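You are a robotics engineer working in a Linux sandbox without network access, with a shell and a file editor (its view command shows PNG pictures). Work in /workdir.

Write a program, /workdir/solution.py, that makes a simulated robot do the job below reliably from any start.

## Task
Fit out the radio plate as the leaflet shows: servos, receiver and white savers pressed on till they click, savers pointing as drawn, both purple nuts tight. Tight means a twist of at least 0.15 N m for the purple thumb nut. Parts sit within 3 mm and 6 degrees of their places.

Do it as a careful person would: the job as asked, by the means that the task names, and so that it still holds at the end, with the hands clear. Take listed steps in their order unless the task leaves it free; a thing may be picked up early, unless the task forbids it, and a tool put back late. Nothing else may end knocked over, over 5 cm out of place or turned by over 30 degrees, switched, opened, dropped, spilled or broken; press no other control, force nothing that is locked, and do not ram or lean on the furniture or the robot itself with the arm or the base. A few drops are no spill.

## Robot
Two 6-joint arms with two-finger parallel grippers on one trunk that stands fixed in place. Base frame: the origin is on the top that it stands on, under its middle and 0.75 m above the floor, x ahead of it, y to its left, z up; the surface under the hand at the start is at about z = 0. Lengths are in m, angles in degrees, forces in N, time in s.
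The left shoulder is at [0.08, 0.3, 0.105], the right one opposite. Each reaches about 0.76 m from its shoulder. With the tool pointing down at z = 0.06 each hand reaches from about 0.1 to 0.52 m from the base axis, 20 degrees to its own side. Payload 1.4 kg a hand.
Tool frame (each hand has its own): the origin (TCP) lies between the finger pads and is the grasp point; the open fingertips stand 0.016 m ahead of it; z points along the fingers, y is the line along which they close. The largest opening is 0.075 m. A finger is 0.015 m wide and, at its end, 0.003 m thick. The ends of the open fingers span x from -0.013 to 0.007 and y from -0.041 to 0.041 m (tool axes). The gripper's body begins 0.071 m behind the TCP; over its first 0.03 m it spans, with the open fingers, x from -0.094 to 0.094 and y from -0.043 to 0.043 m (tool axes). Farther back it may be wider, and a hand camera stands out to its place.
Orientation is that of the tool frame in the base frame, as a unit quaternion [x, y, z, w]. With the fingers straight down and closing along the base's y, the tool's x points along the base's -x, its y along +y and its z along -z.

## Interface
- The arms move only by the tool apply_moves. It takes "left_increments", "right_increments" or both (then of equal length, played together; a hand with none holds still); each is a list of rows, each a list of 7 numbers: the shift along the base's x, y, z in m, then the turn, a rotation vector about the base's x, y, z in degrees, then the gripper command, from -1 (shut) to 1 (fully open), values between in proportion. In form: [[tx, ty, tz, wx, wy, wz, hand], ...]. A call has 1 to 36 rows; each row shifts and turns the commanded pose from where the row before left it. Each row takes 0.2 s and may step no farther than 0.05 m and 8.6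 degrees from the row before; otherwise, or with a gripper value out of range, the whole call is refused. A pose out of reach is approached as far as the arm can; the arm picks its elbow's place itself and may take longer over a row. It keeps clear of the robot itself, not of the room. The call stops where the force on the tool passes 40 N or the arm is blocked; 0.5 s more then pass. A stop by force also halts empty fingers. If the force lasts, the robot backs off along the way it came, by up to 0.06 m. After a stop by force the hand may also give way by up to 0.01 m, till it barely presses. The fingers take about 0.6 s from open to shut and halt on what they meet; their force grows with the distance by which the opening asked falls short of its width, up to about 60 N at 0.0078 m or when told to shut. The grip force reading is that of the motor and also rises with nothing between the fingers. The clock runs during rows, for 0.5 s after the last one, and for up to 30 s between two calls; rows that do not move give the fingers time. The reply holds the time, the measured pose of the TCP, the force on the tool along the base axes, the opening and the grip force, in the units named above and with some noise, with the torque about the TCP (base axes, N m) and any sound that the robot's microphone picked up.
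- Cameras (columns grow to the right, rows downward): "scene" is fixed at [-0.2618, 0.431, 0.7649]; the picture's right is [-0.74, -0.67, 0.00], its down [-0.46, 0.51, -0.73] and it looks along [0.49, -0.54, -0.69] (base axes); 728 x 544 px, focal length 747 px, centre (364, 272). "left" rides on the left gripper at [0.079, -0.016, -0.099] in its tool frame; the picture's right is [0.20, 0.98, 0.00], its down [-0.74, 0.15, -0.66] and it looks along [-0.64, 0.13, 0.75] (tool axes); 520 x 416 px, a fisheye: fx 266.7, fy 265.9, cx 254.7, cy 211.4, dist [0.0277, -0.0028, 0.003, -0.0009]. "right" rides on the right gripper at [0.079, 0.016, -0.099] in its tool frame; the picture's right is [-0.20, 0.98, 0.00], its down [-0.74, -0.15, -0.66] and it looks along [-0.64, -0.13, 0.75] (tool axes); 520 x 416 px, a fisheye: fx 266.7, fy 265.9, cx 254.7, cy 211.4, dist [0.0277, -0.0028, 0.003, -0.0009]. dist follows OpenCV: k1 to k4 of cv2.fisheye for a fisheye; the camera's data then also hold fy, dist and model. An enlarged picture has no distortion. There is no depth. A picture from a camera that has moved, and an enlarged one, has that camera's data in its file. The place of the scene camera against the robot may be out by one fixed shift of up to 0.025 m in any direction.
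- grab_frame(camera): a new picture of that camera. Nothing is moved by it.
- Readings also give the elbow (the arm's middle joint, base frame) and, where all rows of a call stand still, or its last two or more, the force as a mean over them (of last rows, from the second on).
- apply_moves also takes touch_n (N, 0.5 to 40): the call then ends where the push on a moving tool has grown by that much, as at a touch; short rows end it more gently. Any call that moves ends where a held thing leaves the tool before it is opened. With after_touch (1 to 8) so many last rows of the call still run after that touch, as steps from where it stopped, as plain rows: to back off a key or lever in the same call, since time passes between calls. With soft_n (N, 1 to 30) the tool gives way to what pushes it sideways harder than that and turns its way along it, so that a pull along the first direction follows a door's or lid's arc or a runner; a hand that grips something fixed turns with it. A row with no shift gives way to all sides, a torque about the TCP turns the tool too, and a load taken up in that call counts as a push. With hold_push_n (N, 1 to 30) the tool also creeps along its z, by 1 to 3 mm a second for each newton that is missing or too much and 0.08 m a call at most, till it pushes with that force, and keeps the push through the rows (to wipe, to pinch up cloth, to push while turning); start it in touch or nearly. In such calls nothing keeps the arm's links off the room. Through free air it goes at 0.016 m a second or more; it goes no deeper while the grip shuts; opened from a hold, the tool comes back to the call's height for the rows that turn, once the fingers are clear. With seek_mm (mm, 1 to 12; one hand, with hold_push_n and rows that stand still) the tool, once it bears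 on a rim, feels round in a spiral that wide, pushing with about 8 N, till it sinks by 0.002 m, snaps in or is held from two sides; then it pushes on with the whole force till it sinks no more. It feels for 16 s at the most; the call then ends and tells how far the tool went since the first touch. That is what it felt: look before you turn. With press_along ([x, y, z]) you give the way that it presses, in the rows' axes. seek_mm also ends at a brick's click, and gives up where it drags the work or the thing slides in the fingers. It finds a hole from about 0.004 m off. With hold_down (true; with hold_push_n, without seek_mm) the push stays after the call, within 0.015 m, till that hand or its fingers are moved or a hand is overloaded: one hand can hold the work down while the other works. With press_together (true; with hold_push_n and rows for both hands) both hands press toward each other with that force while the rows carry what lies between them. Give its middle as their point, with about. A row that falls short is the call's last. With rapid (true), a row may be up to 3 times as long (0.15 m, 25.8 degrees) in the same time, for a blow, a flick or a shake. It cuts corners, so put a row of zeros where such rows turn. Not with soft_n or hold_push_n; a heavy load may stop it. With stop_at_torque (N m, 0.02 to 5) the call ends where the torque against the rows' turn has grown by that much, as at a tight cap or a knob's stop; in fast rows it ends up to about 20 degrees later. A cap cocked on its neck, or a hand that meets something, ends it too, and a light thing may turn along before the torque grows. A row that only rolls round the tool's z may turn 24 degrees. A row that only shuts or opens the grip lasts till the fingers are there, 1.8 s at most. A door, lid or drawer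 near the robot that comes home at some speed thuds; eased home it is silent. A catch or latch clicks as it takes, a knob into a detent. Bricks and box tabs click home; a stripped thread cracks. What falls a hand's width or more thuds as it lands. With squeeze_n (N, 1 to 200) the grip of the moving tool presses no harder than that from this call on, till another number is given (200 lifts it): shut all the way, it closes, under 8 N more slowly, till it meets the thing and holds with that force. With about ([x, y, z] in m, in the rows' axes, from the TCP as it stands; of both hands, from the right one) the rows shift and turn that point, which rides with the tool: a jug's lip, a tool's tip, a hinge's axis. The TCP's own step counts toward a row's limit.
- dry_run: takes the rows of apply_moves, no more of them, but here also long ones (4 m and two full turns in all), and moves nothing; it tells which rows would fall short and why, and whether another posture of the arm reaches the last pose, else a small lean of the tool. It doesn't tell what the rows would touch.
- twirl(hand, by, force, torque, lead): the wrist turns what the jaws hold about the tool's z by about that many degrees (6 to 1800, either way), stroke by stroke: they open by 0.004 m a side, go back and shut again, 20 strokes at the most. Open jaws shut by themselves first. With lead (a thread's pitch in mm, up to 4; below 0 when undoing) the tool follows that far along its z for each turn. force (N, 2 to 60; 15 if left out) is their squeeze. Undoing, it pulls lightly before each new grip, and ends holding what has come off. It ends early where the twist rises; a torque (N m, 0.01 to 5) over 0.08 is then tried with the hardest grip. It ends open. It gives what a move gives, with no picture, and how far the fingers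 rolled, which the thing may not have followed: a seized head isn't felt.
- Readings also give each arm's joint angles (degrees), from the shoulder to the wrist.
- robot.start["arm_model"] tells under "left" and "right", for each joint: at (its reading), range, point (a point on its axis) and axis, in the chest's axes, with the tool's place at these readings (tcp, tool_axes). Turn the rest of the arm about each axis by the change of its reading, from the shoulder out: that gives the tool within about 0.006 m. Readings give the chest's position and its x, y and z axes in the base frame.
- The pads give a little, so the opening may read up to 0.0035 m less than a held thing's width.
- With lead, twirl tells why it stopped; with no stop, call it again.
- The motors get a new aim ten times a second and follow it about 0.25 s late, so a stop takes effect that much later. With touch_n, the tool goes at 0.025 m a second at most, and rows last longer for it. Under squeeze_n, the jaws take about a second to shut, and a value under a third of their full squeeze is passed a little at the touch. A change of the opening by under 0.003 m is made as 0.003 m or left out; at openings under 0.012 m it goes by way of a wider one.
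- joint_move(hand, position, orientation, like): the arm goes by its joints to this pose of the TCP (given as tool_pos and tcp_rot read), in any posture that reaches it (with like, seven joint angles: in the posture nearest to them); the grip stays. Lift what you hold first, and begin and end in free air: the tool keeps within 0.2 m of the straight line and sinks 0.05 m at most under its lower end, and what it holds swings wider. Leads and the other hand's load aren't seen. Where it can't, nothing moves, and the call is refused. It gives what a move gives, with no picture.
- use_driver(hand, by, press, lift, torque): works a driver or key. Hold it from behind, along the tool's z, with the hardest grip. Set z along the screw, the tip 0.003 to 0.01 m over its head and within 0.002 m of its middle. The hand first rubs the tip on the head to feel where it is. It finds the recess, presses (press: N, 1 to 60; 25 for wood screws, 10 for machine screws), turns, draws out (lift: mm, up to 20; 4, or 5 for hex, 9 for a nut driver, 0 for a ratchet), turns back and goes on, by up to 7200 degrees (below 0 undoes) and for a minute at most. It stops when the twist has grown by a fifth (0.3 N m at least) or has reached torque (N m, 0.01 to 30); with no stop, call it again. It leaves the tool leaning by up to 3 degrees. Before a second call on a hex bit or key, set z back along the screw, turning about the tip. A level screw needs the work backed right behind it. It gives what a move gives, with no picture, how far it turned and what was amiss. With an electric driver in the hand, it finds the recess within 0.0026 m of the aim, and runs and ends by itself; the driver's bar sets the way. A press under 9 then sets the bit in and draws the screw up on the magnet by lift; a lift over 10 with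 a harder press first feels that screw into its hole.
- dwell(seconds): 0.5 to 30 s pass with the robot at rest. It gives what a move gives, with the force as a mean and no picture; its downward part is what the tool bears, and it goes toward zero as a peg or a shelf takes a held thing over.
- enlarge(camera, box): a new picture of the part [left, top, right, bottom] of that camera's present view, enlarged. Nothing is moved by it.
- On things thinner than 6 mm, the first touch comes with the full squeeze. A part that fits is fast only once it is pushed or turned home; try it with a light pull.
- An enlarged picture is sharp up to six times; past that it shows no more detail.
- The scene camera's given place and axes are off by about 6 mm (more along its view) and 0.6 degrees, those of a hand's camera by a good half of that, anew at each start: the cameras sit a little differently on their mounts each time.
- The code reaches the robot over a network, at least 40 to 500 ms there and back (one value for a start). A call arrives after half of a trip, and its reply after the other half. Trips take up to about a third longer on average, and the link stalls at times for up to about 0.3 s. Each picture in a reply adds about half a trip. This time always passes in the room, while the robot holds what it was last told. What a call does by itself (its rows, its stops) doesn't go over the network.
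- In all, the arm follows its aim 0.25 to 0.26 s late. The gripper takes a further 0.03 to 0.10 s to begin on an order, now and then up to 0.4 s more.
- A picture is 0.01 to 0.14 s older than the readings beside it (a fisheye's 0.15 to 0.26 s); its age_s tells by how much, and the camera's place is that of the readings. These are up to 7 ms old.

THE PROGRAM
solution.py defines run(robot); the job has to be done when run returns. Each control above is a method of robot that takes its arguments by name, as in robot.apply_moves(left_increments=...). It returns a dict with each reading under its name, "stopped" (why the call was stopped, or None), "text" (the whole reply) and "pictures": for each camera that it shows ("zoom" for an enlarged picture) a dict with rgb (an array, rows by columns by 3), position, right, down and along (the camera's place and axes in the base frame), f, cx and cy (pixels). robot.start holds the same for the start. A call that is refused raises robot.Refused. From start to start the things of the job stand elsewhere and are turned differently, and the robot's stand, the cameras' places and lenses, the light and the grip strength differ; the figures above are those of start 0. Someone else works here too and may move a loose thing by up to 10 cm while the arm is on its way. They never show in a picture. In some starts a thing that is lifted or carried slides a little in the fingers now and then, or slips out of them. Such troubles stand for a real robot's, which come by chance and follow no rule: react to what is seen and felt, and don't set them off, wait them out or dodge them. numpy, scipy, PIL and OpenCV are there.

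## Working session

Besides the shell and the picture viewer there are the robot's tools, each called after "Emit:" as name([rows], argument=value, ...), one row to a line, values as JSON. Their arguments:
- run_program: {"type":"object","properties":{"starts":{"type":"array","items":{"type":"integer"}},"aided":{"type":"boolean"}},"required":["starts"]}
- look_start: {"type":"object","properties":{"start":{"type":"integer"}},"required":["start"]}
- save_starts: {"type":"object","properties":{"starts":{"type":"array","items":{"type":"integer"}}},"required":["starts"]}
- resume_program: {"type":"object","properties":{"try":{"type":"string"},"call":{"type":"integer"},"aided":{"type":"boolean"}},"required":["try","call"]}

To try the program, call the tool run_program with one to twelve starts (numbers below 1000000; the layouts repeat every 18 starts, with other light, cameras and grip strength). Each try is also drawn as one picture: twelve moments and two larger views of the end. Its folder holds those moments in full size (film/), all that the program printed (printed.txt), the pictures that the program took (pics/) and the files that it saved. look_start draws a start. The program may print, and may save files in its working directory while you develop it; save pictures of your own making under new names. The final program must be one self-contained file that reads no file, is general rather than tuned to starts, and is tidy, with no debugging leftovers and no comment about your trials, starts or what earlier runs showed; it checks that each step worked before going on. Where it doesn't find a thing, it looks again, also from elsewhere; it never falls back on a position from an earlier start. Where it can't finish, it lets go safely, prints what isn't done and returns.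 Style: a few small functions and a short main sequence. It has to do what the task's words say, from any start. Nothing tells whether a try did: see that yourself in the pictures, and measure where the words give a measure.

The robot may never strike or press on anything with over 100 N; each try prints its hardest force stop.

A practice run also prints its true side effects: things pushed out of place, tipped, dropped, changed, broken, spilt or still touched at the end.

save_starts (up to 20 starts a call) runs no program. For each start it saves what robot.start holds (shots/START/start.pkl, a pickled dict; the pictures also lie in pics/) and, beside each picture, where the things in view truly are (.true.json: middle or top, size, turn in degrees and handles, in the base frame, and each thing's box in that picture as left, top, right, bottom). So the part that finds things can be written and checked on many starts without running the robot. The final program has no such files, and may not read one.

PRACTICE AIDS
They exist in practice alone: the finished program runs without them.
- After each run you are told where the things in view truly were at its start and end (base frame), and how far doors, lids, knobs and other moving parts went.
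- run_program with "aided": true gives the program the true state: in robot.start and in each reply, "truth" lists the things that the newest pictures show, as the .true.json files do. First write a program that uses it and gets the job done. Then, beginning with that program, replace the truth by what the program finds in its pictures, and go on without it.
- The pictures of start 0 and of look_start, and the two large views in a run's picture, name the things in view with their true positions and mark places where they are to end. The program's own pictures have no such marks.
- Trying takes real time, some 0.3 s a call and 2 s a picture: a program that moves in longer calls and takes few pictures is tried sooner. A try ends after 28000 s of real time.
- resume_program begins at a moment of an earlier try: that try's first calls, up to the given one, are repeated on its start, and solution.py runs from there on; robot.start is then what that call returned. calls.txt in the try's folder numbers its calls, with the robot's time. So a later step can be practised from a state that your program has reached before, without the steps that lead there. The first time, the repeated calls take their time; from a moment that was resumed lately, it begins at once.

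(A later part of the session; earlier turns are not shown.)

```bash
cd /workdir; cat src/g_bench.py
```

```text
# ---------------------------------------------------------------- the bench: what is known, and how to look

FROM_AFAR, ON_TABLE = trust((6, 6, 0.5), (0.8, 0.8, 8)), trust((6, 6, 3), (0.8, 0.8, 8))
IN_HAND = trust((4, 0.5, 4), (1.5, 6, 1.5))
IN_FRONT = (np.abs(GRID[..., 0] - 0.25) < 0.17) & (np.abs(GRID[..., 1]) < 0.35)
VIEWING_RANGE = np.radians([[-95, -35, 55, 0, 0, -10], [40, 35, 135, 0, 0, 10]])
LOOKOUTS = ((0.38, 0.08), (0.38, 0.3), (0.14, 0.1), (0.3, -0.04), (0.25, 0.45))  # ahead, and out to the arm's side


class Bench:
    """The arms, the plate and the parts. The joints' offsets and the plate's pose are estimated together."""

    def __init__(self, robot, parts):
        self.parts, self.scene, self.arms = parts, Camera(robot, "scene"), [Arm(robot, "right"), Arm(robot, "left")]
        self.state, self.doubt = np.zeros(21), block_diag(*(arm.first_doubt() for arm in self.arms), np.eye(3))
        self.bare, self.plate_in_doubt = np.zeros(GRID_SIZE, bool), False
        self.random = np.random.default_rng(0)

    @property
    def plate(self):
        return flat(*self.state[18:])

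    def things(self, without=None):
        return [(PLATE, self.plate)] + [(part.shape, part.pose if part.place is None else self.plate @ part.place)
                                        for part in self.parts if part is not without and part.pose is not None]

    def obstacles(self, without=None):
        """The arms keep to the strip of table that they and the parts stand on."""
        sideways = [arm.foot[1] + 0.03 * arm.outward for arm in self.arms]
        sideways += [part.middle[1] for part in self.parts if part.pose is not None]
        strip = (GRID[..., 1] > min(sideways) - 0.04) & (GRID[..., 1] < max(sideways) + 0.04)
        robot = [(TRUNK, np.eye(4)), *((PEDESTAL, pose(arm.foot)) for arm in self.arms)]
        return Obstacles(robot + self.things(without), self.bare & strip)

    @property
    def fitted_plate(self):
        """The plate's model, with the edges hidden that the parts on it hide."""
        shape = copy(PLATE)
        shape.planes = PLATE.planes + [planes @ inv(part.place) for part in self.parts if part.place is not None
                                       for planes in part.shape.planes]
        return shape

    def move(self, arm, goal):
        """Takes the arm to these joint angles through free air."""
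        points, part = hand_points(arm.opening), None
        if arm.carry:
            part = arm.carry.part
            points = np.vstack([hand_points(round(arm.width, 3)), put(arm.carry.held, part.shape.hull)])
        if not arm.follow(route(arm, goal, self.obstacles(part), points)) or np.abs(arm.joints - goal).max() > 3 * DEG:
            raise Setback("a move was cut short")

    def park(self, arm):
        if not arm.parked:
            self.move(arm, PARKED)
            arm.parked = True

    def travel(self, arm, T, height=0.0):
        """Takes the tool to a pose, or to a height above it, after the other arm has made way."""
        self.park(self.arms[1 - self.arms.index(arm)])
        goal = arm.reaches(T, margin=DEG)
        if goal is None:
            raise Setback("out of reach")
        arm.parked = False
        self.move(arm, lifted(arm, goal, height))

    def face(self, arm, target, distance, roll=None):
        """Takes the arm to a safe posture in which the hand points at a target from about this far."""
        obstacles, choices = self.obstacles(), []
        for q in self.random.uniform(*VIEWING_RANGE, (600, 6)):
            q[0], q[5] = q[0] * arm.outward, q[5] + (arm.joints[5] if roll is None else roll)
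            ahead, aside, up = (target - linkage(arm.foot, q)[1][3]) @ turn(q[0] * Z)
            q[3] = np.arctan2(-ahead, -up) + np.pi - q[1] - q[2]
            q[4] = np.pi / 2 - np.arctan2(aside, np.hypot(ahead, up) - WRIST)
            q = np.clip(q - arm.offsets, *(JOINT_RANGE + [7 * DEG, -7 * DEG]).T) + arm.offsets
            T = tool_at(arm.foot, q)
            seen_at = put(inv(T), target) - [-0.03, 0, distance]
            if T[2, 3] > 0.15 and norm(seen_at) < 0.3:
                depth, risk = obstacles.risk(arm, q, hand_points(FULL_OPENING))
                wish = norm(seen_at / [0.02, 0.02, 0.04]) + np.arccos(-T[2, 2]) / (20 * DEG)
                choices.append((wish + 5 * risk + 1e3 * (depth > -0.03), q))
        if not choices:
            raise Setback("no place to look from")
        self.travel(arm, tool_at(arm.foot, min(choices, key=lambda choice: choice[0])[1]))

    def find_plate(self):
        """Finds the plate with the scene camera; gives its pose as that camera has it."""
        view, shape, prior = self.scene.picture(), self.fitted_plate, trust(15, (1, 1, 8))
        yaws = np.arange(0, 360, 10) * DEG
        match = max((recognise(shape, [flat(x, y, yaw) for yaw in yaws], view, 0.085, prior, finalists=3)
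                     for x, y in product((0.12, 0.27, 0.42), np.arange(-0.4, 0.4, 0.15))),
                    key=lambda match: match.score * min(match.support, 250))
        guesses = [match.pose @ flat(x * MM, 0, yaw) for x in (0, -22, 22, -44, 44) for yaw in (0, np.pi)]
        match = recognise(shape, guesses, self.scene.zoom(put(match.pose, PLATE.hull), 0.05), 0.012, prior, finalists=6)
        view = self.scene.zoom(put(match.pose, PLATE.hull), 0.015)
        match = recognise(shape, [match.pose], view, 0.005, prior)
        if match.score < 0.45:
            raise Setback("the plate is not to be seen")
        self.state[18:] = *match.pose[:2, 3], np.arctan2(*match.pose[1::-1, 0])
        self.doubt[18:], self.doubt[:, 18:] = 0, 0
        self.doubt[18:, 18:] = np.diag([0.015, 0.015, 0.7 * DEG]) ** 2
        return match.pose

    def learn(self, arm, plate_seen):
        """Kalman update from the plate as the arm has just seen it."""
        joints, foot = np.split(9 * self.arms.index(arm) + np.arange(9), [6])
        reading, tool_on_plate = arm.joints - arm.offsets, inv(plate_seen) @ arm.tool

        def error(x):
            return gap(tool_at(arm.given_foot + x[foot], reading + x[joints]), flat(*x[18:]) @ tool_on_plate)

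        x, noise = self.state, np.linalg.inv(trust(0.7, 0.25))
        for k in range(4):
            J = np.array([(error(x + 1e-6 * e) - error(x)) / 1e-6 for e in np.eye(21)]).T
            if k == 0 and arm.calibrated:
                shifted = error(x) @ np.linalg.solve(J @ self.doubt @ J.T + noise, error(x)) > 60
                self.doubt[18:, 18:] += np.diag([1, 1, 10]) ** 2 * (0.02 if shifted else 0.0003) ** 2
            gain = self.doubt @ J.T @ np.linalg.inv(J @ self.doubt @ J.T + noise)
            x = self.state - gain @ (error(x) + J @ (self.state - x))
        self.state, self.doubt = x, self.doubt - gain @ J @ self.doubt
        arm.offsets, arm.foot = x[joints], arm.given_foot + x[foot]
        return arm.tool @ inv(tool_on_plate)

    def see_plate(self, arm, reach=0.008, screens=(), near=None):
        """The plate's pose as this arm's camera has it; `near` is the place on it that matters."""
        deck = np.c_[rectangle(0, 0, 96, 44), np.full(4, DECK)] * MM
        if near is not None:
            deck[:, 0] = deck[:, 0].clip(*np.clip(near[0, 3], -0.04, 0.04) + [-0.056, 0.056])
        view = arm.zoom(put(self.plate, deck), reach)
        guesses, prior = [self.plate], trust(4, 1)
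        if reach > 0.015:
            shifts = product(*[(0, -0.5 * reach, 0.5 * reach)[:3 if reach > 0.03 else 1]] * 2, (0, -0.012, 0.012))
            guesses = [pose(shift) @ self.plate @ flat(0, 0, yaw * DEG)
                       for shift in shifts for yaw in (0, -4, 4, -8, 8)]
            reach, prior = max(0.5 * reach, 0.02), trust(15, 4)
        shape, screens = self.fitted_plate, [*arm.screens, *screens]
        match = recognise(shape, guesses, view, reach, prior, screens, finalists=8)
        if match.score < 0.64:
            starts = [pose(3 * MM * way) @ self.plate for way in (0 * X, X, -X, Y, -Y, -Z)]
            match = best_of([match, *(Match([(shape, view)], T, prior, None, screens) for T in starts)])
        self.plate_in_doubt = match.score < 0.55 or match.support < 60
        if match.score < (0.5 if len(guesses) > 1 else 0.45) or match.support < 60:
            raise Setback("the plate is not where it was")
        return self.learn(arm, match.pose)

    def calibrate(self, arm):
        """Learns the arm's offsets from several views of the plate, and fixes those that would shift the map."""
        if arm.calibrated:
            return
        arm.find_mount()
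        reaches = [0.08, 0.04, 0.02, 0.02, 0.02, 0.02]
        for roll, distance in [(0, 0.2), (-45, 0.16), (-90, 0.12), (10, 0.12), (50, 0.2), (90, 0.12)] * 2:
            with suppress(Setback):
                if reaches:
                    self.face(arm, put(self.plate, DECK * MM * Z), distance, roll * DEG)
                    self.see_plate(arm, reaches[0])
                    reaches.pop(0)
        if reaches:
            raise Setback("the plate is not to be seen")
        for k in 9 * self.arms.index(arm) + np.array([0, 6, 7]):
            self.doubt = self.doubt - np.outer(self.doubt[k], self.doubt[k]) / self.doubt[k, k]
        arm.calibrated = True

    def map_table(self, view):
        """Adds the table that shows in a picture to the map of what is bare; gives its pixels."""
        known = self.bare if self.bare.any() else IN_FRONT
        wood = wood_in(view, GRID[known])
        seen = view.sample(wood, GRID, False) & view.overlooks(GRID)
        seen = cv2.morphologyEx(seen.astype(np.uint8), cv2.MORPH_OPEN, disc(6 * MM))
        labels = cv2.connectedComponents(seen)[1]
        self.bare |= np.isin(labels, labels[known & (seen > 0)])
        self.bare |= cv2.dilate(height_map(self.things()), disc(8 * MM)) > 0
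        return wood

    def survey(self, camera):
        """Looks for the parts that are missing, and for those whose places show empty."""
        view = camera.picture()
        wood = self.map_table(view)
        for part in self.parts:
            if part.place is None and not any(arm.carry and arm.carry.part is part for arm in self.arms):
                spots = patches(view, wood, part.colour, part.shape)
                if part.pose is None:
                    self.identify(camera, part, spots)
                elif view.sample(wood, part.middle, False) and all(norm(spot - part.middle) > 0.025 for spot in spots):
                    self.identify(camera, part, [part.middle, *spots])

    def identify(self, camera, part, spots):
        """Takes a closer look at the spots where nothing is known to be, for the one that has the part's shape."""
        taken, best, reach = height_map(self.things(part)) > 0, 0.56, max(0.012, part.radius / 2)
        known = [put(T, shape.middle) for shape, T in self.things(part)]
        for spot in [spot for spot in spots if not taken[cells(spot[None])]][:4]:
            view = camera.zoom([spot], part.radius + reach + 0.004)
            match = recognise(part.shape, part.lyings(spot), view, reach, FROM_AFAR, camera.screens, finalists=8)
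            say('identify', part.name, spot / MM, '%.2f/%d' % (match.score, match.support))
            middle = put(match.pose, part.shape.middle)
            if match.merit > best and all(norm(middle - other) > 0.018 for other in known):
                part.pose, best = part.levelled(match.pose), match.merit
            if best > 0.65:
                return

    def search(self, parts):
        """Looks about, with one camera after the other, till these parts are found."""
        self.survey(self.scene)
        for arm, lookout in product(self.arms, LOOKOUTS):
            if all(part.pose is not None for part in parts):
                return
            self.look_out(arm, *lookout)
            self.survey(self.scene)

    def look_out(self, arm, ahead, out):
        self.calibrate(arm)
        self.face(arm, np.array([ahead, out * arm.outward, 0]), 0.22)
        self.survey(arm)

    def look_about(self, arm):
        for lookout in LOOKOUTS[:3]:
            self.look_out(arm, *lookout)

    def get_ready(self):
        """Finds the plate, ties the right arm and the scene camera to it, and finds the parts."""
        arm, scene_on_plate = self.arms[0], inv(self.find_plate()) @ self.scene.mount
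        self.scene.mount = self.plate @ scene_on_plate
        self.map_table(self.scene.picture())
        self.calibrate(arm)
        self.park(arm)
        self.scene.mount = self.plate @ scene_on_plate
        self.bare[:] = False
        self.survey(self.scene)
        self.look_about(arm)
        self.search(self.parts)

    def take_stock(self):
        """Gets the arms out of the way and looks where things are now."""
        for arm in self.arms:
            self.park(arm)
        for afresh in (False, True):
            if self.plate_in_doubt and self.arms[0].calibrated:
                with suppress(Setback):
                    if afresh:
                        self.park(self.arms[0])
                        self.find_plate()
                    self.face(self.arms[0], put(self.plate, DECK * MM * Z), 0.16)
                    self.see_plate(self.arms[0], 0.025)

    def see_loose(self, arm, part, reach=0.02):
        """Measures a part on the table from close by."""
        view, before = arm.zoom(put(part.pose, part.shape.hull), reach), part.pose
        guesses = [turned(before, yaw * DEG * Z, part.middle) for yaw in (0, -8, 8)]
        match = recognise(part.shape, guesses, view, reach, ON_TABLE, arm.screens)
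        other = recognise(part.shape, part.lyings(part.middle), view, reach, ON_TABLE, arm.screens, finalists=8)
        say('loose', part.name, '%.2f %.2f' % (match.score, other.score), gap(match.pose, other.pose) / U)
        match = other if other.score > match.score + 0.03 else match
        part.pose = part.rolled_as_printed(part.levelled(match.pose), view) if match.merit > 0.45 else None
        if part.pose is None or norm(gap(before, part.pose)[3:]) > 20 * DEG:
            raise Setback("it does not lie as it did")

    def see_held(self, arm, part, held):
        """The part's pose in the tool's frame."""
        view = arm.zoom(put(arm.tool @ held, part.shape.hull), 6 * MM)
        view.pose = arm.mount
        screens = [(fingers_shape(arm.width), np.eye(4)), (PLATE, inv(arm.tool) @ self.plate)]
        match = recognise(part.shape, [held], view, 3 * MM, IN_HAND, screens, held)
        if match.score < 0.6:
            guesses = [turned(raised(held, z * MM), pitch * DEG * Y, 10 * MM * Z)
                       for z in (-5, 0, 5) for pitch in range(-30, 31, 6)]
            match = best_of([match, recognise(part.shape, guesses, view, 8 * MM, IN_HAND, screens, held)])
        if part.swivels:
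            match = swivelled(part.shape, match, view, IN_HAND, screens)
        if match.score < 0.4 or part.swivels and match.support < 135:
            raise Setback("it is not in the fingers as it should be")
        return match.pose

    def see_placed(self, arm, part, place):
        """Checks a part that has been let go at its place; how far it is from the camera is the least sure."""
        plate = self.see_plate(arm, screens=[(part.shape, self.plate @ place)], near=place)
        view = arm.zoom(put(plate @ place, part.shape.hull), 8 * MM)
        guesses = [raised(plate @ place, z * MM) for z in (0, 5, 10)]
        screens = [*arm.screens, (PLATE, plate)]
        match = recognise(part.shape, guesses, view, 4 * MM, trust(4, 4), screens)
        if part.swivels:
            match = swivelled(part.shape, match, view, trust(4, (1, 1, 4)), screens)
        part.pose = self.plate @ inv(plate) @ match.pose
        off, ray = gap(plate @ place, match.pose), unit(match.pose[:3, 3] - view.eye)
        say('placed', off / U, norm(off[:3] - 0.6 * (off[:3] @ ray) * ray) / MM)
        if norm(off[:3] - 0.6 * (off[:3] @ ray) * ray) > 3 * MM or norm(off[3:]) > 5 * DEG:
            raise Setback("it does not lie in its place")
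```

```bash
cd /workdir; cat src/i_carry.py src/j_nuts.py
```

```text
# ---------------------------------------------------------------- picking and placing

OVER_THE_STUDS = 0.1
AIMS = np.vstack([np.zeros((4, 2)), circle(0, 0, 0.8, 4), circle(0, 0, 1.5, 6)]) * MM


class Carry:
    """A part that an arm has picked up. `seen` is its pose in the tool's frame as the camera has it."""

    def __init__(self, bench, part, arm, grasp, lean, twist):
        self.bench, self.part, self.arm, self.grasp = bench, part, arm, grasp
        arm.opening, self.depth_error = grasp.opening, 0.0
        bench.travel(arm, raised(askew(arm, part.pose @ grasp.pose, lean, twist), 0.03))
        bench.see_loose(arm, part)
        T = askew(arm, part.pose @ grasp.pose, lean, twist)
        arm.land(raised(T, 0.014), 1.2 * MM)
        arm.glide(T, 3 * MM)
        arm.grip(0)
        if abs(arm.width - grasp.width + MM) > 3 * MM:
            raise Setback("the grasp missed")
        arm.carry, self.seen = self, inv(askew(arm, part.pose @ grasp.pose, lean, 0)) @ part.pose
        arm.glide(raised(arm.tool, 0.03))
        self.clicks_before = arm.clicks
        self.look()

    @property
    def held(self):
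        return pose(self.depth_error * unit(self.seen[:3, 3] - self.arm.mount[:3, 3])) @ self.seen

    @property
    def clicked(self):
        return self.arm.clicks > self.clicks_before

    def look(self):
        self.seen = self.bench.see_held(self.arm, self.part, self.seen)

    def let_go(self, room):
        self.arm.carry = None
        self.arm.grip(self.arm.width + room)
        self.arm.glide(raised(self.arm.tool, 0.033))

    def set_down(self, T):
        arm = self.arm
        self.bench.travel(arm, raised(T, 0.03) @ inv(self.held))
        with suppress(Setback):
            self.look()
            arm.land(raised(T, 0.005) @ inv(self.held), 3 * MM)
        arm.glide(raised(T, -0.002) @ inv(self.held), 2 * MM)
        arm.relax()
        self.part.pose = T
        self.let_go(0.016)

    def put_aside(self):
        """Sets the part down on a free spot, in whichever way suits the arm best."""
        part, obstacles = self.part, self.bench.obstacles(self.part)
        places = [T for spot in free_spots(obstacles, part) for T in part.lyings(spot, part.rests)]
        if not places:
            raise Setback("no room to put it down")
        self.set_down(min(places, key=lambda T: stance_cost(self.arm, T @ inv(self.held), self.grasp, obstacles, 0.03)))

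    def offset(self, place):
        """Looks how the part stands against a place on the plate."""
        self.look()
        self.plate = self.bench.see_plate(self.arm, screens=[(self.part.shape, self.arm.tool @ self.seen)], near=place)
        return gap(place, inv(self.plate) @ self.arm.tool @ self.held)

    def approach(self, place):
        """Brings the part high over its place, and from there straight down."""
        T = self.bench.plate @ place @ inv(self.held)
        self.bench.travel(self.arm, raised(T, self.part.entry + 0.012), T[2, 3] - place[2, 3] + OVER_THE_STUDS)
        self.offset(place)
        self.part.pose = self.bench.plate @ place
        self.arm.glide(raised(self.plate @ place, self.part.entry + 0.012) @ inv(self.held))

    def line_up(self, place, aim):
        """Holds the part just over the mouth of its place; gives its height."""
        for attempt in range(4):
            self.arm.land(self.plate @ pose((*aim, self.part.entry + 0.003)) @ place @ inv(self.held), 0.6 * MM)
            off = self.offset(place)
            if norm(off[:2] - aim) < (0.8 + 0.15 * attempt) * MM and norm(off[3:]) < 2 * DEG:
                break
        return off[2]

    def enter(self, place):
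        """Feeds the part into the mouth of its place, and gives its height there.

        If it catches, it stands on the rim, which tells how far the camera is out; it is lifted for another try."""
        arm, entry = self.arm, self.part.entry
        for aim in AIMS:
            height = self.line_up(place, aim)
            arm.glide(raised(arm.tool, entry - height - 0.006), 1.5 * MM)
            *aside, height = self.offset(place)[:3]
            if norm(aside) < 4 * MM and height < entry - min(0.003, entry / 3):
                return height
            if norm(aside) < 4 * MM and abs(height - entry) > MM:
                self.depth_error = np.clip(self.depth_error + 1.2 * (height - entry), -3 * MM, 4 * MM)
            arm.glide(raised(arm.tool, max(0, entry - height) + 0.004), 2 * MM)
        raise Setback("it does not go in")

    def seat(self, place):
        """Takes the part down to its seat."""
        for _ in range(2):
            height = self.enter(place)
            self.arm.glide(raised(self.arm.tool, -height - 0.002), 3 * MM)
            self.arm.press(12 if self.part.clicks else 4)
            if self.clicked or norm(self.offset(place)[:3]) < 5 * MM:
                return
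            self.arm.glide(raised(self.arm.tool, self.part.entry + 0.004), 3 * MM)
        raise Setback("it does not go home")

    def take_higher(self):
        """Lets the seated part settle and grips it higher up, in case the fingertips bear on the plate."""
        higher = raised(self.arm.tool, 3.5 * MM)
        self.arm.grip(self.grasp.opening)
        self.arm.glide(raised(higher, 0.012), 3 * MM)
        self.arm.land(higher, 1 * MM, 3)
        self.arm.grip(0)
        self.arm.glide(raised(self.arm.tool, -2 * MM), 1.5 * MM)

    def click(self):
        """Pushes harder and harder till the part clicks."""
        for push, force in enumerate((18, 24, 18, 24, 30)):
            if push == 2 and not self.clicked:
                self.take_higher()
            if not self.clicked:
                self.arm.press(force)


def fetch(bench, part, place):
    """Gets the part into a hand that can put it in its place. A grasp counts as poor till it has served."""
    for _ in range(6):
        bench.search([part])
        if part.pose is None:
            raise Setback("it is not to be found")
        arm, grasp, slant, stop = plan(bench.arms, part, bench.plate @ place, bench.obstacles(part))
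        say('PLAN', part.name, arm.name, grasp.tilt, slant, None if stop is None else stop[:3, 3] / MM)
        if not arm.calibrated:
            bench.look_about(arm)
            continue
        doubt = 5 + grasp.drawback
        part.discourage(grasp, doubt)
        carry = Carry(bench, part, arm, grasp, *slant)
        if stop is None:
            return carry
        carry.set_down(stop)
        part.discourage(grasp, -doubt)
    raise Setback("no good hold on it")


def fit(bench, part, place):
    """Puts a part in its place, presses it home, and checks that it stays there."""
    carry = fetch(bench, part, place)
    arm, obstacles = carry.arm, bench.obstacles(part)
    place = min(part.twins(place), key=lambda twin: stance_cost(
        arm, bench.plate @ twin @ inv(carry.held), carry.grasp, obstacles, part.entry + 0.012))
    carry.approach(place)
    carry.seat(place)
    if part.clicks:
        carry.click()
    carry.let_go(0.008)
    if part.clicks and not carry.clicked:
        raise Setback("it has not clicked")
    if part.swivels or not part.clicks:
        bench.see_placed(arm, part, place)
    part.place = place
# ---------------------------------------------------------------- the nuts

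TWIST_LOOSE, TWIST_TIGHT, NOTCH = 0.18, 0.38, 3 * DEG


def stroke_for(bench, arm, nut, place, held, lift=0.0):
    """The longest run of places, a notch apart, through which the arm can turn a nut clockwise."""
    obstacles, longest, run, roll = bench.obstacles(nut), [], [], -np.inf
    for angle in np.arange(0, 600 * DEG, NOTCH):
        T = bench.plate @ raised(place, 1.5 * MM) @ flat(0, 0, -angle) @ inv(held)
        roll, last_roll = joints_for(arm.foot, T)[5], roll
        free = abs(roll) < 100 * DEG and stance_cost(arm, T, nut.grasps[0], obstacles, 0 if run else lift) < 7
        run = (run if roll > last_roll else []) + [place @ flat(0, 0, -angle)] if free else []
        longest = max(longest, run, key=len)
    return longest


def wind(arm, poses):
    """Turns the tool through the poses: briskly, but notch by notch while it feels a twist.

    Gives the angle turned, and whether the nut came tight."""
    path, k, easy, stiff, hard = [joints_for(arm.foot, T) for T in poses], 1, 0, 0, 0
    while k < len(path) and hard < 2 and stiff < 12:
        if easy < 3:
            arm.follow([path[k]])
            twist = arm.reply[arm.name + "_moment"][2]
            say('twist', k, twist)
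            easy, stiff = (easy + 1, 0) if twist < TWIST_LOOSE else (0, stiff + 1)
            k, hard = k + 1, hard + 1 if twist > TWIST_TIGHT else 0
        else:
            arm.follow(path[k:k + 4] + path[k + 4:-1:2] + path[-1:], stop_at_torque=0.25)
            k, easy = max(k + 1, np.abs(np.array(path)[:, 5] - arm.joints[5]).argmin() + 2), 0
    arm.relax()
    return k * NOTCH, hard == 2


def start_nut(bench, nut, place):
    """Sets a nut on its stud and gives it a first turn."""
    carry = fetch(bench, nut, place)
    stroke = stroke_for(bench, carry.arm, nut, place, carry.held, 0.022)
    if not stroke:
        raise Setback("no room to turn it")
    carry.approach(stroke[0])
    height = carry.enter(stroke[0])
    nut.place = place
    nut.turned, _ = wind(carry.arm, [raised(carry.plate @ T, height - 0.002) @ inv(carry.held) for T in stroke])
    carry.let_go(0.016)


def turn_nut(bench, nut):
    """One stroke on a nut that is on its stud; tells whether it came tight."""
    choices = [(arm, grasp, stroke_for(bench, arm, nut, nut.place, inv(grasp.pose)))
               for arm in bench.arms for grasp in nut.grasps[:3]]
    arm, grasp, stroke = max(choices, key=lambda c: len(c[2]) * (3 - 2 * c[0].parked) / (1 + abs(c[1].tilt) / 30))
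    if not stroke:
        raise Setback("no room to turn it")
    bench.calibrate(arm)
    arm.opening = grasp.opening
    start = bench.plate @ stroke[0] @ grasp.pose
    bench.travel(arm, start, start[2, 3] + 0.024)
    plate = bench.see_plate(arm, near=nut.place)
    poses = [raised(plate @ place @ grasp.pose, max(0.5, 2 - 0.2 * k) * MM) for k, place in enumerate(stroke)]
    arm.land(poses[0], 1 * MM, 3)
    arm.grip(0)
    if abs(arm.width - grasp.width + MM) > 3 * MM:
        raise Setback("the grasp missed")
    angle, tight = wind(arm, poses)
    nut.turned += angle
    say('NUT', nut.place[1, 3], round(nut.turned / DEG), tight)
    arm.grip(grasp.opening)
    arm.glide(raised(arm.tool, 0.022))
    return tight


def tighten(bench, nuts):
    """Runs the nuts down by turns, since the bar would tip on the battery, and tries each once more at the end."""
    for _ in range(2):
        loose = list(nuts)
        while loose:
            nut = min(loose, key=lambda nut: nut.turned)
            if nut.turned > 10 * 2 * np.pi:
                raise Setback("a nut does not come tight")
            if turn_nut(bench, nut):
                if nut.turned < 4 * 2 * np.pi:
                    raise Setback("a nut binds before it is down")
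                loose.remove(nut)
```

```bash
cd /workdir; cat tmp/f.sh tmp/sum.sh; ls runs/041*/ | head -40; grep -n "PLAN\|SETBACK" runs/041_start221/log.txt | head -40; cat tmp/plansim.py
```

```text
f () 
{ 
    awk -v a=$2 -v b=$3 '{n=substr($1,2,length($1)-2)+0; if(n>=a&&n<=b)print}' runs/$1/log.txt | sed -E 's/, array\(\[[^]]*\]\), array\(\[[^]]*\]\), array\(\[[^]]*\]\)\)//; s/\(array//' | cut -c1-${4:-150}
}
# short digest of runs: tmp/sum.sh 031
for d in /workdir/runs/$1_start*; do echo "== $(basename $d): $(grep -c . $d/log.txt) lines, last step $(grep STEP $d/log.txt | tail -1)"; grep -E "SETBACK|Traceback|Error|>>" $d/log.txt | grep -v -E "heard: snap$|torque grew" | sed 's/; the commanded pose.*//; s/apply_moves//' | cut -c1-${2:-170} | head -${3:-12}; done
runs/041_start206/:
calls.txt
ck_1.pkl
ck_10.pkl
ck_11.pkl
ck_2.pkl
ck_3.pkl
ck_4.pkl
ck_5.pkl
ck_6.pkl
ck_7.pkl
ck_8.pkl
ck_9.pkl
film
film.png
fits.pkl
log.pkl
log.txt
map.png
ov
pics
printed.txt
solution.py

runs/041_start208/:
calls.txt
ck_1.pkl
ck_10.pkl
ck_11.pkl
ck_2.pkl
ck_3.pkl
ck_4.pkl
ck_5.pkl
ck_6.pkl
ck_7.pkl
ck_8.pkl
ck_9.pkl
film
film.png
fits.pkl
41:[43] PLAN blue servo right 40 [0. 0.] [ 160. -120.    0.]
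45:[45] SETBACK it does not lie as it did
46:[45] SETBACK it does not lie as it did
51:[52] PLAN blue servo right 0 [0. 0.] [ 149.  -100.9   10. ]
56:[67] PLAN blue servo right -45 [0. 0.] [ 160. -120.    0.]
61:[83] PLAN blue servo right 0 [0. 0.] None
84:[115] PLAN red servo left -40 [0. 0.] [160.  40.   0.]
99:[146] PLAN red servo left -40 [0. 0.] [160.  40.   0.]
104:[162] PLAN red servo right 0 [0. 0.] None
128:[193] PLAN green receiver left 0 [0. 0.] [ 160. -100.    0.]
133:[210] PLAN green receiver right 0 [0. 0.] None
165:[254] PLAN orange battery right 0 [0. 0.] None
190:[290] PLAN yellow bar right 0 [0. 0.] None
212:[319] PLAN purple nut right 0 [0. 0.] None
233:[349] PLAN purple nut right 0 [0. 0.] None
376:[668] PLAN white saver right 0 [0. 0.] None
396:[693] PLAN white saver left -24 [0. 0.] [152.9  95.9   0. ]
399:[701] SETBACK the grasp missed
400:[701] SETBACK the grasp missed
401:[707] PLAN white saver left -24 [0. 0.] [152.9  95.9   0. ]
406:[723] PLAN white saver right 0 [0. 0.] None
"""Plans the whole job offline on saved benches."""
from sol import *; import sol,pickle,time,glob,sys
from harness import load
sol.say=lambda *a:None; sol.SceneCamera=Camera
np.set_printoptions(precision=0,suppress=True,linewidth=220,floatmode='fixed')
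PL=[(-74,0,16),(-30,0,16),(14,0,43.5),(66,0,43.5),(66,0,72.5),(66,35,80.5),(66,-35,80.5),(-74,-10,56),(-30,-10,56)]
class R: pass
def bench(d):
    old=pickle.load(open(d+'/ck_1.pkl','rb')); r=R(); r.start=pickle.load(open('shots/0/start.pkl','rb'))
    b=Bench(r,[servo("blue"), servo("red"), receiver(), battery(), bar(), nut(), nut(), saver(), saver()])
    b.bare=old.bare; b.state[-3:]=old.state[-3:]
    for p,q in zip(b.parts,old.parts):
        p.pose=q.pose
        if p.pose is not None: p.pose[2,3]-=put(p.pose,p.shape.hull)[:,2].min()
    b.arms[0].calibrated=True
    return b
def sim(b,verbose=False):
    out=[]
    for part,pl in zip(b.parts,PL):
        place=in_plate(*pl); s=''
        if part.pose is None or norm(part.middle[:2])>.76: out.append('?'); continue
        for k in range(6):
            o=b.obstacles(part)
            try: arm,g,lean,stop=plan(b.arms,part,b.plate@place,o)
            except Setback: s+='NOWAY@%s'%(part.middle[:2]/MM); break
            c1=stance_cost(arm,askew(arm,part.pose@g.pose,*lean),g,o,.03)
            c2=stance_cost(arm,stop@g.pose,g,o,.03) if stop is not None else min(stance_cost(arm,T@g.pose,g,o,part.entry+.015) for T in part.twins(b.plate@place))
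            s+='%s%d/%d%s(%.0f,%.0f)'%(arm.name[0],g.width/MM,g.tilt,'+%d,%d'%tuple(lean) if lean.any() else '',c1,c2)
            if stop is None: break
            s+='>'; part.pose=stop
        if 'nut' in part.name: s+=' st%d'%(3*max(len(stroke_for(b,a,part,place,inv(g.pose))) for a in b.arms for g in part.grasps[:3]))
        part.place=place; out.append(s)
    return out
if __name__=='__main__':
    for d in sorted(sum((glob.glob('runs/%s*'%r) for r in sys.argv[1:]),[])):
        if glob.glob(d+'/ck_1.pkl'): print(int(d.split('start')[1])%18,' | '.join(sim(bench(d))),flush=True)
```

```bash
cd /workdir; ls shots | head -30; ls shots/5/pics 2>/dev/null; grep -rn "leant" runs/*/printed.txt runs/*/*.txt 2>/dev/null | head -20
```

```text
0
1
10
11
12
13
14
15
16
17
2
3
4
5
6
7
8
9
000_left.json
000_left.png
000_left.true.json
000_right.json
000_right.png
000_right.true.json
000_scene.json
000_scene.png
000_scene.true.json
runs/031_start23/log.txt:52:[56]   >> apply_moves the right forearm leant on something, up to 11 N
runs/031_start23/log.txt:55:[58]   >> apply_moves the right forearm leant on something, up to 13 N
runs/031_start23/log.txt:56:[59]   >> apply_moves the right forearm leant on something, up to 14 N
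runs/031_start23/log.txt:57:[60]   >> apply_moves the right forearm leant on something, up to 13 N
runs/031_start23/log.txt:58:[61]   >> apply_moves the right forearm leant on something, up to 13 N
runs/033_start48/log.txt:7:[17]   >> apply_moves the right upper arm leant on something, up to 52 N | hardest press of base, trunk or arm so far: 45 N | stopped in row 28 (right hand): the arm was blocked (upper arm on something outside); the commanded pose is now the measured one
runs/033_start48/log.txt:8:[18]   >> joint_move the right upper arm leant on something, up to 25 N | hardest press of base, trunk or arm so far: 45 N
runs/033_start48/log.txt:9:[19]   >> apply_moves the right upper arm leant on something, up to 7 N | hardest press of base, trunk or arm so far: 45 N
runs/041_start221/log.txt:42:[44]   >> apply_moves the right forearm leant on something, up to 10 N
runs/041_start221/log.txt:47:[46]   >> apply_moves the right forearm leant on something, up to 7 N
runs/041_start221/log.txt:48:[47]   >> joint_move the right forearm leant on something, up to 5 N
```

View /workdir/shots/5/pics/000_scene.png

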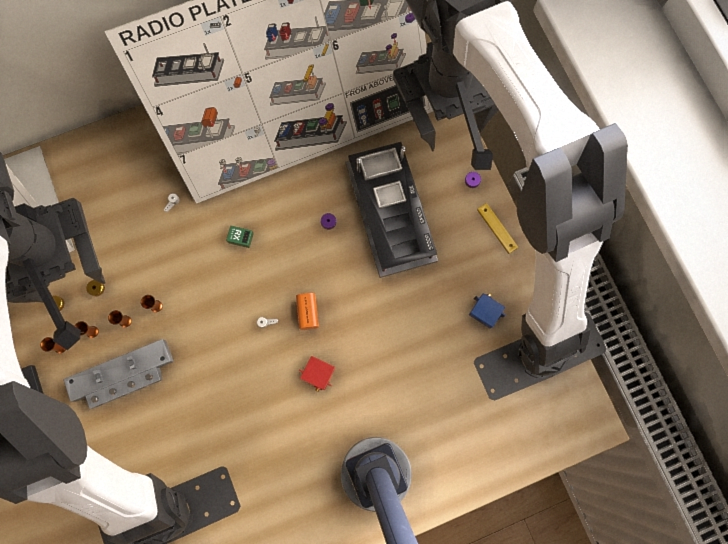

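```bash
cd /workdir; . tmp/f.sh; f 041_start221 40 56 260; f 031_start23 50 62 260; cat shots/5/pics/000_scene.true.json | head -c 3000; ls runs/041_start221/film runs/041_start221/pics | head -40
```

```text
[42] CHECKPOINT 1
[42] FOUND blue servo [ 3.1  3.4 -0. ] yaw 68
[42] FOUND red servo [3.  3.4 0.4] yaw 69
[42] FOUND green receiver [ 3.9  2.8 -0.5] yaw 0
[42] FOUND orange battery [ 3.   2.9 -0.6] yaw 0
[42] FOUND yellow bar [ 2.7  2.7 -0. ] yaw 179
[42] FOUND purple nut [ 4.   2.6 -0.5] yaw 25
[42] FOUND purple nut [ 2.7  2.7 -0.5] yaw -125
[42] FOUND white saver [ 3.5  4.  -0.4] yaw 0
[42] FOUND white saver [ 5.   3.7 -0.4] yaw 0
[42] STEP 2 t 81.7
[43] PLAN blue servo right 40 [0. 0.] [ 160. -120.    0.]
[44]   >> apply_moves the right forearm leant on something, up to 10 N
[45] loose blue servo 0.03 0.04 [ 25.6  -5.5  -0.2  27.4 177.9  -0. ]
[45] see_loose score 0.04/243 FAILED 4.7s
[45] SETBACK it does not lie as it did
[45] SETBACK it does not lie as it did
[46]   >> apply_moves the right forearm leant on something, up to 7 N
[47]   >> joint_move the right forearm leant on something, up to 5 N
[52] identify blue servo [ 212.  -168.3   10. ] 0.79/335
[52] identify score 0.79/335 blue servo 4.4s
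[52] PLAN blue servo right 0 [0. 0.] [ 149.  -100.9   10. ]
[54] loose blue servo 0.79 0.79 [ 0.  0. -0. -0. -0. -0.]
[54] see_loose score 0.79/387 [ 211.9 -163.7   10.8] 4.5s
[50] identify white saver [ 474.9 -283.4   10. ] 0.26/201
[50] identify score 0.26/201 white saver 1.1s
[53] identify white saver [261.5  67.7  10. ] 0.82/232
[53] identify score 0.82/232 white saver 1.3s
[54] CHECKPOINT 1
[54] FOUND blue servo [ 0.1 -1.4 -2.2] yaw 68
[54] FOUND red servo [ 0.5 -1.3 -3.3] yaw 69
[54] FOUND green receiver [ 1.5 -1.8 -3.3] yaw 0
[54] FOUND orange battery [-1.2 -0.1 -0.3] yaw 0
[54] FOUND yellow bar [-0.5 -2.  -1.7] yaw -179
[54] FOUND purple nut [-0.4 -0.4 -0.1] yaw 39
[54] FOUND purple nut [-0.8 -1.2 -1.3] yaw -126
[54] FOUND white saver [-0.9  0.8  0.6] yaw 0
[54] FOUND white saver [-6.1  0.3 -0.6] yaw 0
[54] STEP 2 t 61.0
[55] PLAN blue servo right 40 0.0 [ 160. -120.    0.]
[56]   >> apply_moves the right forearm leant on something, up to 11 N
[57] loose blue servo 0.80 0.79 [-0.  -0.   0.  -0.   0.1  0. ]
[57] see_loose score 0.80/375 [ 151.8 -254.8   10.6] 1.5s
[58]   >> apply_moves the right forearm leant on something, up to 13 N
[59]   >> apply_moves the right forearm leant on something, up to 14 N
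[60]   >> apply_moves the right forearm leant on something, up to 13 N
[61]   >> apply_moves the right forearm leant on something, up to 13 N
[62] see_held score 0.82/303 [-5.  -0.5  4.   1.4  0.5 -0. ] 1.0s
{"time_s": 0.0, "things": [{"name": "radio plate", "centre": [0.36, -0.178, 0.045], "size": [0.2, 0.096, 0.09], "yaw": -7.0, "tilt": 0, "foot_top_z": [0.0, 0.09], "box": [345, 142, 438, 278]}, {"name": "orange battery pack", "centre": [0.259, 0.005, 0.015], "size": [0.029, 0.052, 0.029], "yaw": 75.0, "tilt": 0, "foot_top_z": [0.0, 0.029], "box": [296, 293, 319, 330]}, {"name": "yellow battery bar", "centre": [0.269, -0.325, 0.004], "size": [0.018, 0.088, 0.008], "yaw": -80.0, "tilt": 0, "foot_top_z": [0.0, 0.008], "box": [477, 203, 518, 254]}, {"name": "blue servo", "centre": [0.155, -0.254, 0.01], "size": [0.02, 0.054, 0.044], "yaw": 55.0, "tilt": 90, "foot_top_z": [0.0, 0.02], "box": [469, 293, 506, 329]}, {"name": "white servo saver", "centre": [0.508, 0.143, 0.006], "size": [0.015, 0.031, 0.012], "yaw": -149.0, "tilt": 0, "foot_top_z": [0.0, 0.012], "box": [164, 194, 179, 212]}, {"name": "red servo", "centre": [0.164, 0.027, 0.01], "size": [0.02, 0.054, 0.044], "yaw": -117.0, "tilt": 90, "foot_top_z": [0.0, 0.02], "box": [299, 356, 335, 392]}, {"name": "white servo saver", "centre": [0.269, 0.067, 0.006], "size": [0.015, 0.031, 0.012], "yaw": -15.0, "tilt": 0, "foot_top_z": [0.0, 0.012], "box": [257, 317, 278, 328]}, {"name": "green receiver", "centre": [0.412, 0.06, 0.009], "size": [0.026, 0.036, 0.017], "yaw": 144.0, "tilt": 0, "foot_top_z": [0.0, 0.017], "box": [226, 226, 254, 248]}, {"name": "purple thumb nut", "centre": [0.357, -0.321, 0.008], "size": [0.024, 0.024, 0.015], "yaw": 139.0, "tilt": 0, "foot_top_z": [0.0, 0.015], "box": [465, 172, 481, 188]}, {"name":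 "purple thumb nut", "centre": [0.381, -0.079, 0.008], "size": [0.024, 0.024, 0.015], "yaw": -14.0, "tilt": 0, "foot_top_z": [0.0, 0.015], "box": [320, 213, 337, 230]}, {"name": "intake trumpet", "centre": [0.355, 0.271, 0.021], "size": [0.022, 0.021, 0.042], "yaw": -90.0, "tilt": 0, "foot_top_z": [0.0, 0.042], "box": [108, 310, 132, 327]}, {"name": "intake trumpet", "centre": [0.359, 0.323, 0.021], "size": [0.022, 0.021, 0.042], "yaw": -90.0, "tilt": 0, "foot_top_z": [0.0, 0.042], "box": [74, 321, 99, 338]}, {"name": "brass thumb nut", "centre": [0.42, 0.295, 0.008], "size": [0.024, 0.024, 0.015], "yaw": -90.0, "tilt": 0, "foot_top_z": [0.0, 0.015], "box": [86, 280, 105, 297]}, {"name": "intake trumpet", "centre": [0.359, 0.219, 0.021], "size": [0.022, 0.021, 0.042], "yaw": -90.0, "tilt": 0, "foot_top_z": [0.0, 0.042], "box": [141, 295, 163, 312]}, {"name": "brass thumb nut", "centre": [0.42, 0.36, 0.008], "size": [0.024, 0.024, 0.015], "yaw": -90.0, "tilt": 0, "foot_top_z": [0.0, 0.015], "box": [52, 295, 65, 311]}, {"name": "intake trumpet", "centre": [0.355, 0.375, 0.021], "size": [0.022, 0.021, 0.042], "yaw": -90.0, "tilt": 0, "foot_top_z": [0.0, 0.042], "box": [40, 337, 66, 353]}]}runs/041_start221/film:
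00_0s.png
01_59s.png
02_136s.png
03_260s.png
04_445s.png
05_578s.png
06_735s.png
07_965s.png
08_1341s.png
09_1570s.png
10_1797s.png
11_1969s.png

runs/041_start221/pics:
000_left.json
000_left.png
000_right.json
000_right.png
000_scene.json
000_scene.png
001_scene.json
001_scene.png
002_zoom.json
002_zoom.png
004_zoom.json
004_zoom.png
005_scene.json
005_scene.png
007_zoom.json
007_zoom.png
009_zoom.json
009_zoom.png
012_zoom.json
012_zoom.png
015_zoom.json
015_zoom.png
018_zoom.json
018_zoom.png
021_zoom.json
```

```bash
cd /workdir; cat tmp/p7.py; ./py tmp/p7.py 041_start221 0 | head -120
```

```text
import sys; sys.path.insert(0,'tmp')
from plansim import *
def why(arm,T,g,o):
    q=joints_for(arm.foot,T); P=put(T,hand_points(g.opening)); d=o.solid[cells(P)]-P[:,2]; i=d.argmax()
    _,J,_=linkage(arm.foot,q); ua=unit(J[2]-J[1]); fu=norm(P-J[1]-np.outer(((P-J[1])@ua).clip(0,UPPER_ARM),ua)).min()
    return '%s q%s solid %.0f at %s (%s) room %.0f/%.0f upper %.0f unseen %.0f risk %.1f'%(arm.name[0],q/DEG,d[i]/MM,hand_points(g.opening)[i]/MM,P[i]/MM,room_from_robot(arm,q)/MM,room_from_robot(arm,joints_for(arm.foot,raised(T,.03)))/MM,fu/MM,(o.unseen[cells(P)]-P[:,2]).max()/MM,o.risk(arm,q,hand_points(g.opening))[1])
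if __name__=='__main__':
    d,k=sys.argv[1],int(sys.argv[2])
    b=bench('runs/'+d)
    for p,pl in zip(b.parts[:k],PL): p.place=in_plate(*pl)
    p=b.parts[k]; o=b.obstacles(p); print(d,p.name,p.middle/MM,np.arctan2(*p.pose[1::-1,0])/DEG,'plate',b.state[18:20]/MM,b.state[20]/DEG)
    for arm in b.arms:
      for g in p.grasps:
        T=p.pose@g.pose
        if g.rest is p.rest_of(p.pose) and arm.reaches(T) is not None: print(int(g.width/MM),put(g.pose,FINGERTIP*Z)/MM,g.tilt,why(arm,T,g,o),'%.1f'%stance_cost(arm,T,g,o,.03))
041_start221 blue servo [ 158. -251.   10.] 123.7785365760669 plate [ 363. -176.] -6.696484444549658
54 [-8.  0. 28.] 0 r q[ 46. -35. 153.  62.  90. -77.] solid -11 at [ 5. 35. 16.] ([ 135. -279.    2.]) room -12/-13 upper 43 unseen 29 risk 26.3 inf
54 [-6.  0. 28.] -15 r q[  21.  -35.  151.   66.   75. -103.] solid -10 at [ 5. 35. 16.] ([ 135. -279.    2.]) room -20/-12 upper 46 unseen 26 risk 9.5 inf
54 [-6.  0. 28.] 15 r q[ 67. -25. 152.  60. 103. -56.] solid -11 at [-7. 38. 16.] ([ 126. -271.    3.]) room -15/-16 upper 36 unseen 29 risk 16.2 inf
54 [-4.  0. 28.] 30 r q[ 79.  -8. 150.  60. 111. -41.] solid -11 at [-7. 38. 16.] ([ 127. -272.    3.]) room -13/-18 upper 38 unseen 29 risk 9.3 inf
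54 [-3.  0. 28.] 40 r q[ 84.   5. 147.  61. 114. -32.] solid -11 at [-7. 38. 16.] ([ 127. -272.    2.]) room -5/-14 upper 46 unseen 37 risk 6.7 inf
54 [-3.  0. 28.] 45 r q[ 86.  11. 145.  62. 116. -29.] solid -11 at [-7. 38. 16.] ([ 127. -272.    2.]) room 1/-11 upper 51 unseen 46 risk 7.7 inf
54 [-8. -0. 26.] 0 r q[  4. -31. 152.  60.  90.  61.] solid -11 at [ 5. 35. 16.] ([ 187. -230.    2.]) room -19/-20 upper 33 unseen 29 risk 10.4 inf
54 [-6. -0. 26.] -15 r q[ 27. -37. 152.  63. 105.  83.] solid -10 at [ 5. 35. 16.] ([ 187. -230.    2.]) room -17/-21 upper 35 unseen 29 risk 10.1 inf
54 [-6. -0. 26.] 15 r q[-11. -17. 148.  60.  79.  44.] solid -11 at [-7. 38. 16.] ([ 196. -239.    3.]) room -10/-12 upper 41 unseen 26 risk 7.5 inf
54 [-5. -0. 26.] -30 r q[ 52. -30. 151.  69. 118. 111.] solid -10 at [ 5. 35. 16.] ([ 187. -231.    2.]) room -15/-16 upper 46 unseen 29 risk 20.8 inf
54 [-4. -0. 26.] 30 r q[-20.  -0. 143.  62.  73.  33.] solid -11 at [-7. 38. 16.] ([ 195. -238.    3.]) room 6/-1 upper 56 unseen 83 risk 39.7 108.4
54 [-3. -0. 26.] 40 r q[-23.  11. 140.  64.  70.  26.] solid -7 at [-77.  38. -59.] ([ 252. -322.   15.]) room 18/7 upper 60 unseen 306 risk 84.6 85.8
54 [-3. -0. 26.] 45 r q[-25.  17. 138.  66.  68.  23.] solid 3 at [-90.  63. -71.] ([ 282. -323.    5.]) room 25/11 upper 57 unseen 430 risk 106.6 161.5
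38 [-6. 13. 19.] 0 r q[ 30. -27. 149.  58.  90.  -4.] solid 36 at [ 78.   0. -94.] ([  81. -299.  114.]) room -39/-29 upper 9 unseen 27 risk 17.6 inf
38 [-5. 13. 19.] -12 r q[ 28. -44. 155.  58.  89.  -6.] solid 58 at [100.   0. -94.] ([  45. -322.   92.]) room -31/-36 upper 14 unseen 27 risk 24.6 inf
38 [-5. 13. 19.] 12 r q[ 30. -11. 143.  61.  91.  -3.] solid 16 at [100.   0. -94.] ([  83. -297.  134.]) room -25/-17 upper 12 unseen 27 risk 14.6 inf
38 [-4. 13. 19.] -24 r q[ 24. -64. 159.  61.  86.  -9.] solid 75 at [ 78.   0. -94.] ([  49. -320.   75.]) room -14/-34 upper 31 unseen 27 risk 34.0 inf
38 [-3. 13. 19.] 24 r q[ 31.   3. 136.  65.  91.  -3.] solid -12 at [-7. 30. 16.] ([ 134. -227.    4.]) room -5/-1 upper 29 unseen 27 risk 9.8 98.7
40 [-6.  0. 13.] 0 r q[ 54. -34. 152.  62.  90. -70.] solid -12 at [ 5. 28. 16.] ([ 133. -263.    4.]) room -17/-16 upper 41 unseen 27 risk 26.8 inf
40 [-5.  0. 13.] -12 r q[ 34. -37. 152.  65.  78. -90.] solid -12 at [ 5. 28. 16.] ([ 133. -263.    4.]) room -15/-13 upper 46 unseen 27 risk 13.0 inf
40 [-5.  0. 13.] 12 r q[ 69. -25. 151.  61. 100. -54.] solid -12 at [-7. 31. 16.] ([ 124. -255.    4.]) room -19/-18 upper 39 unseen 24 risk 16.8 inf
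54 [-5. -0. 26.] -30 l q[-82.  52.  55.  45.  77. -23.] solid -10 at [ 5. 35. 16.] ([ 187. -231.    2.]) room -36/-26 upper 252 unseen 29 risk 12.7 inf
54 [-4. -0. 26.] -40 l q[-84.  43.  76.  25.  73. -22.] solid -10 at [ 5. 35. 16.] ([ 187. -231.    2.]) room -33/-27 upper 272 unseen 28 risk 11.9 inf
54 [-4. -0. 26.] -45 l q[-84.  40.  84.  15.  70. -21.] solid -10 at [ 5. 35. 16.] ([ 188. -232.    2.]) room -35/-29 upper 281 unseen 28 risk 12.6 inf
38 [-3. 13. 19.] 24 l q[ -70.   68.   30.   76.  113. -105.] solid -12 at [-7. 30. 16.] ([ 134. -227.    4.]) room -6/-1 upper 219 unseen 27 risk 10.1 inf
```

```bash
cd /workdir; ls -d runs/*_start* | awk -F'start' '{ if ($2%18==5) print $0}'; for d in $(ls -d runs/03[5-9]_start* runs/04*_start* | awk -F'start' '{ if ($2%18==5) print $0}'); do echo $d; grep -E "PLAN blue|leant|>>" $d/log.txt 2>/dev/null | head -8 | cut -c1-160; done
```

```text
runs/004_start5
runs/014_start5
runs/031_start23
runs/032_start41
runs/034_start59
runs/037_start77
runs/039_start203
runs/041_start221
runs/037_start77
[43] PLAN blue servo left 24 [10.  0.] [163.5 169.5  10. ]
[74] PLAN blue servo left 24 [10.  0.] [358.4 135.1  10. ]
[94] PLAN blue servo left -45 [0. 0.] [ 160. -120.    0.]
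[111] PLAN blue servo right 0 [0. 0.] None
[139]   >> apply_moves heard: snap
[185]   >> apply_moves heard: snap
[231]   >> apply_moves heard: snap
[392]   >> apply_moves heard: snap
runs/039_start203
runs/041_start221
[43] PLAN blue servo right 40 [0. 0.] [ 160. -120.    0.]
[44]   >> apply_moves the right forearm leant on something, up to 10 N
[46]   >> apply_moves the right forearm leant on something, up to 7 N
[47]   >> joint_move the right forearm leant on something, up to 5 N
[52] PLAN blue servo right 0 [0. 0.] [ 149.  -100.9   10. ]
[67] PLAN blue servo right -45 [0. 0.] [ 160. -120.    0.]
[83] PLAN blue servo right 0 [0. 0.] None
[112]   >> apply_moves heard: snap
```

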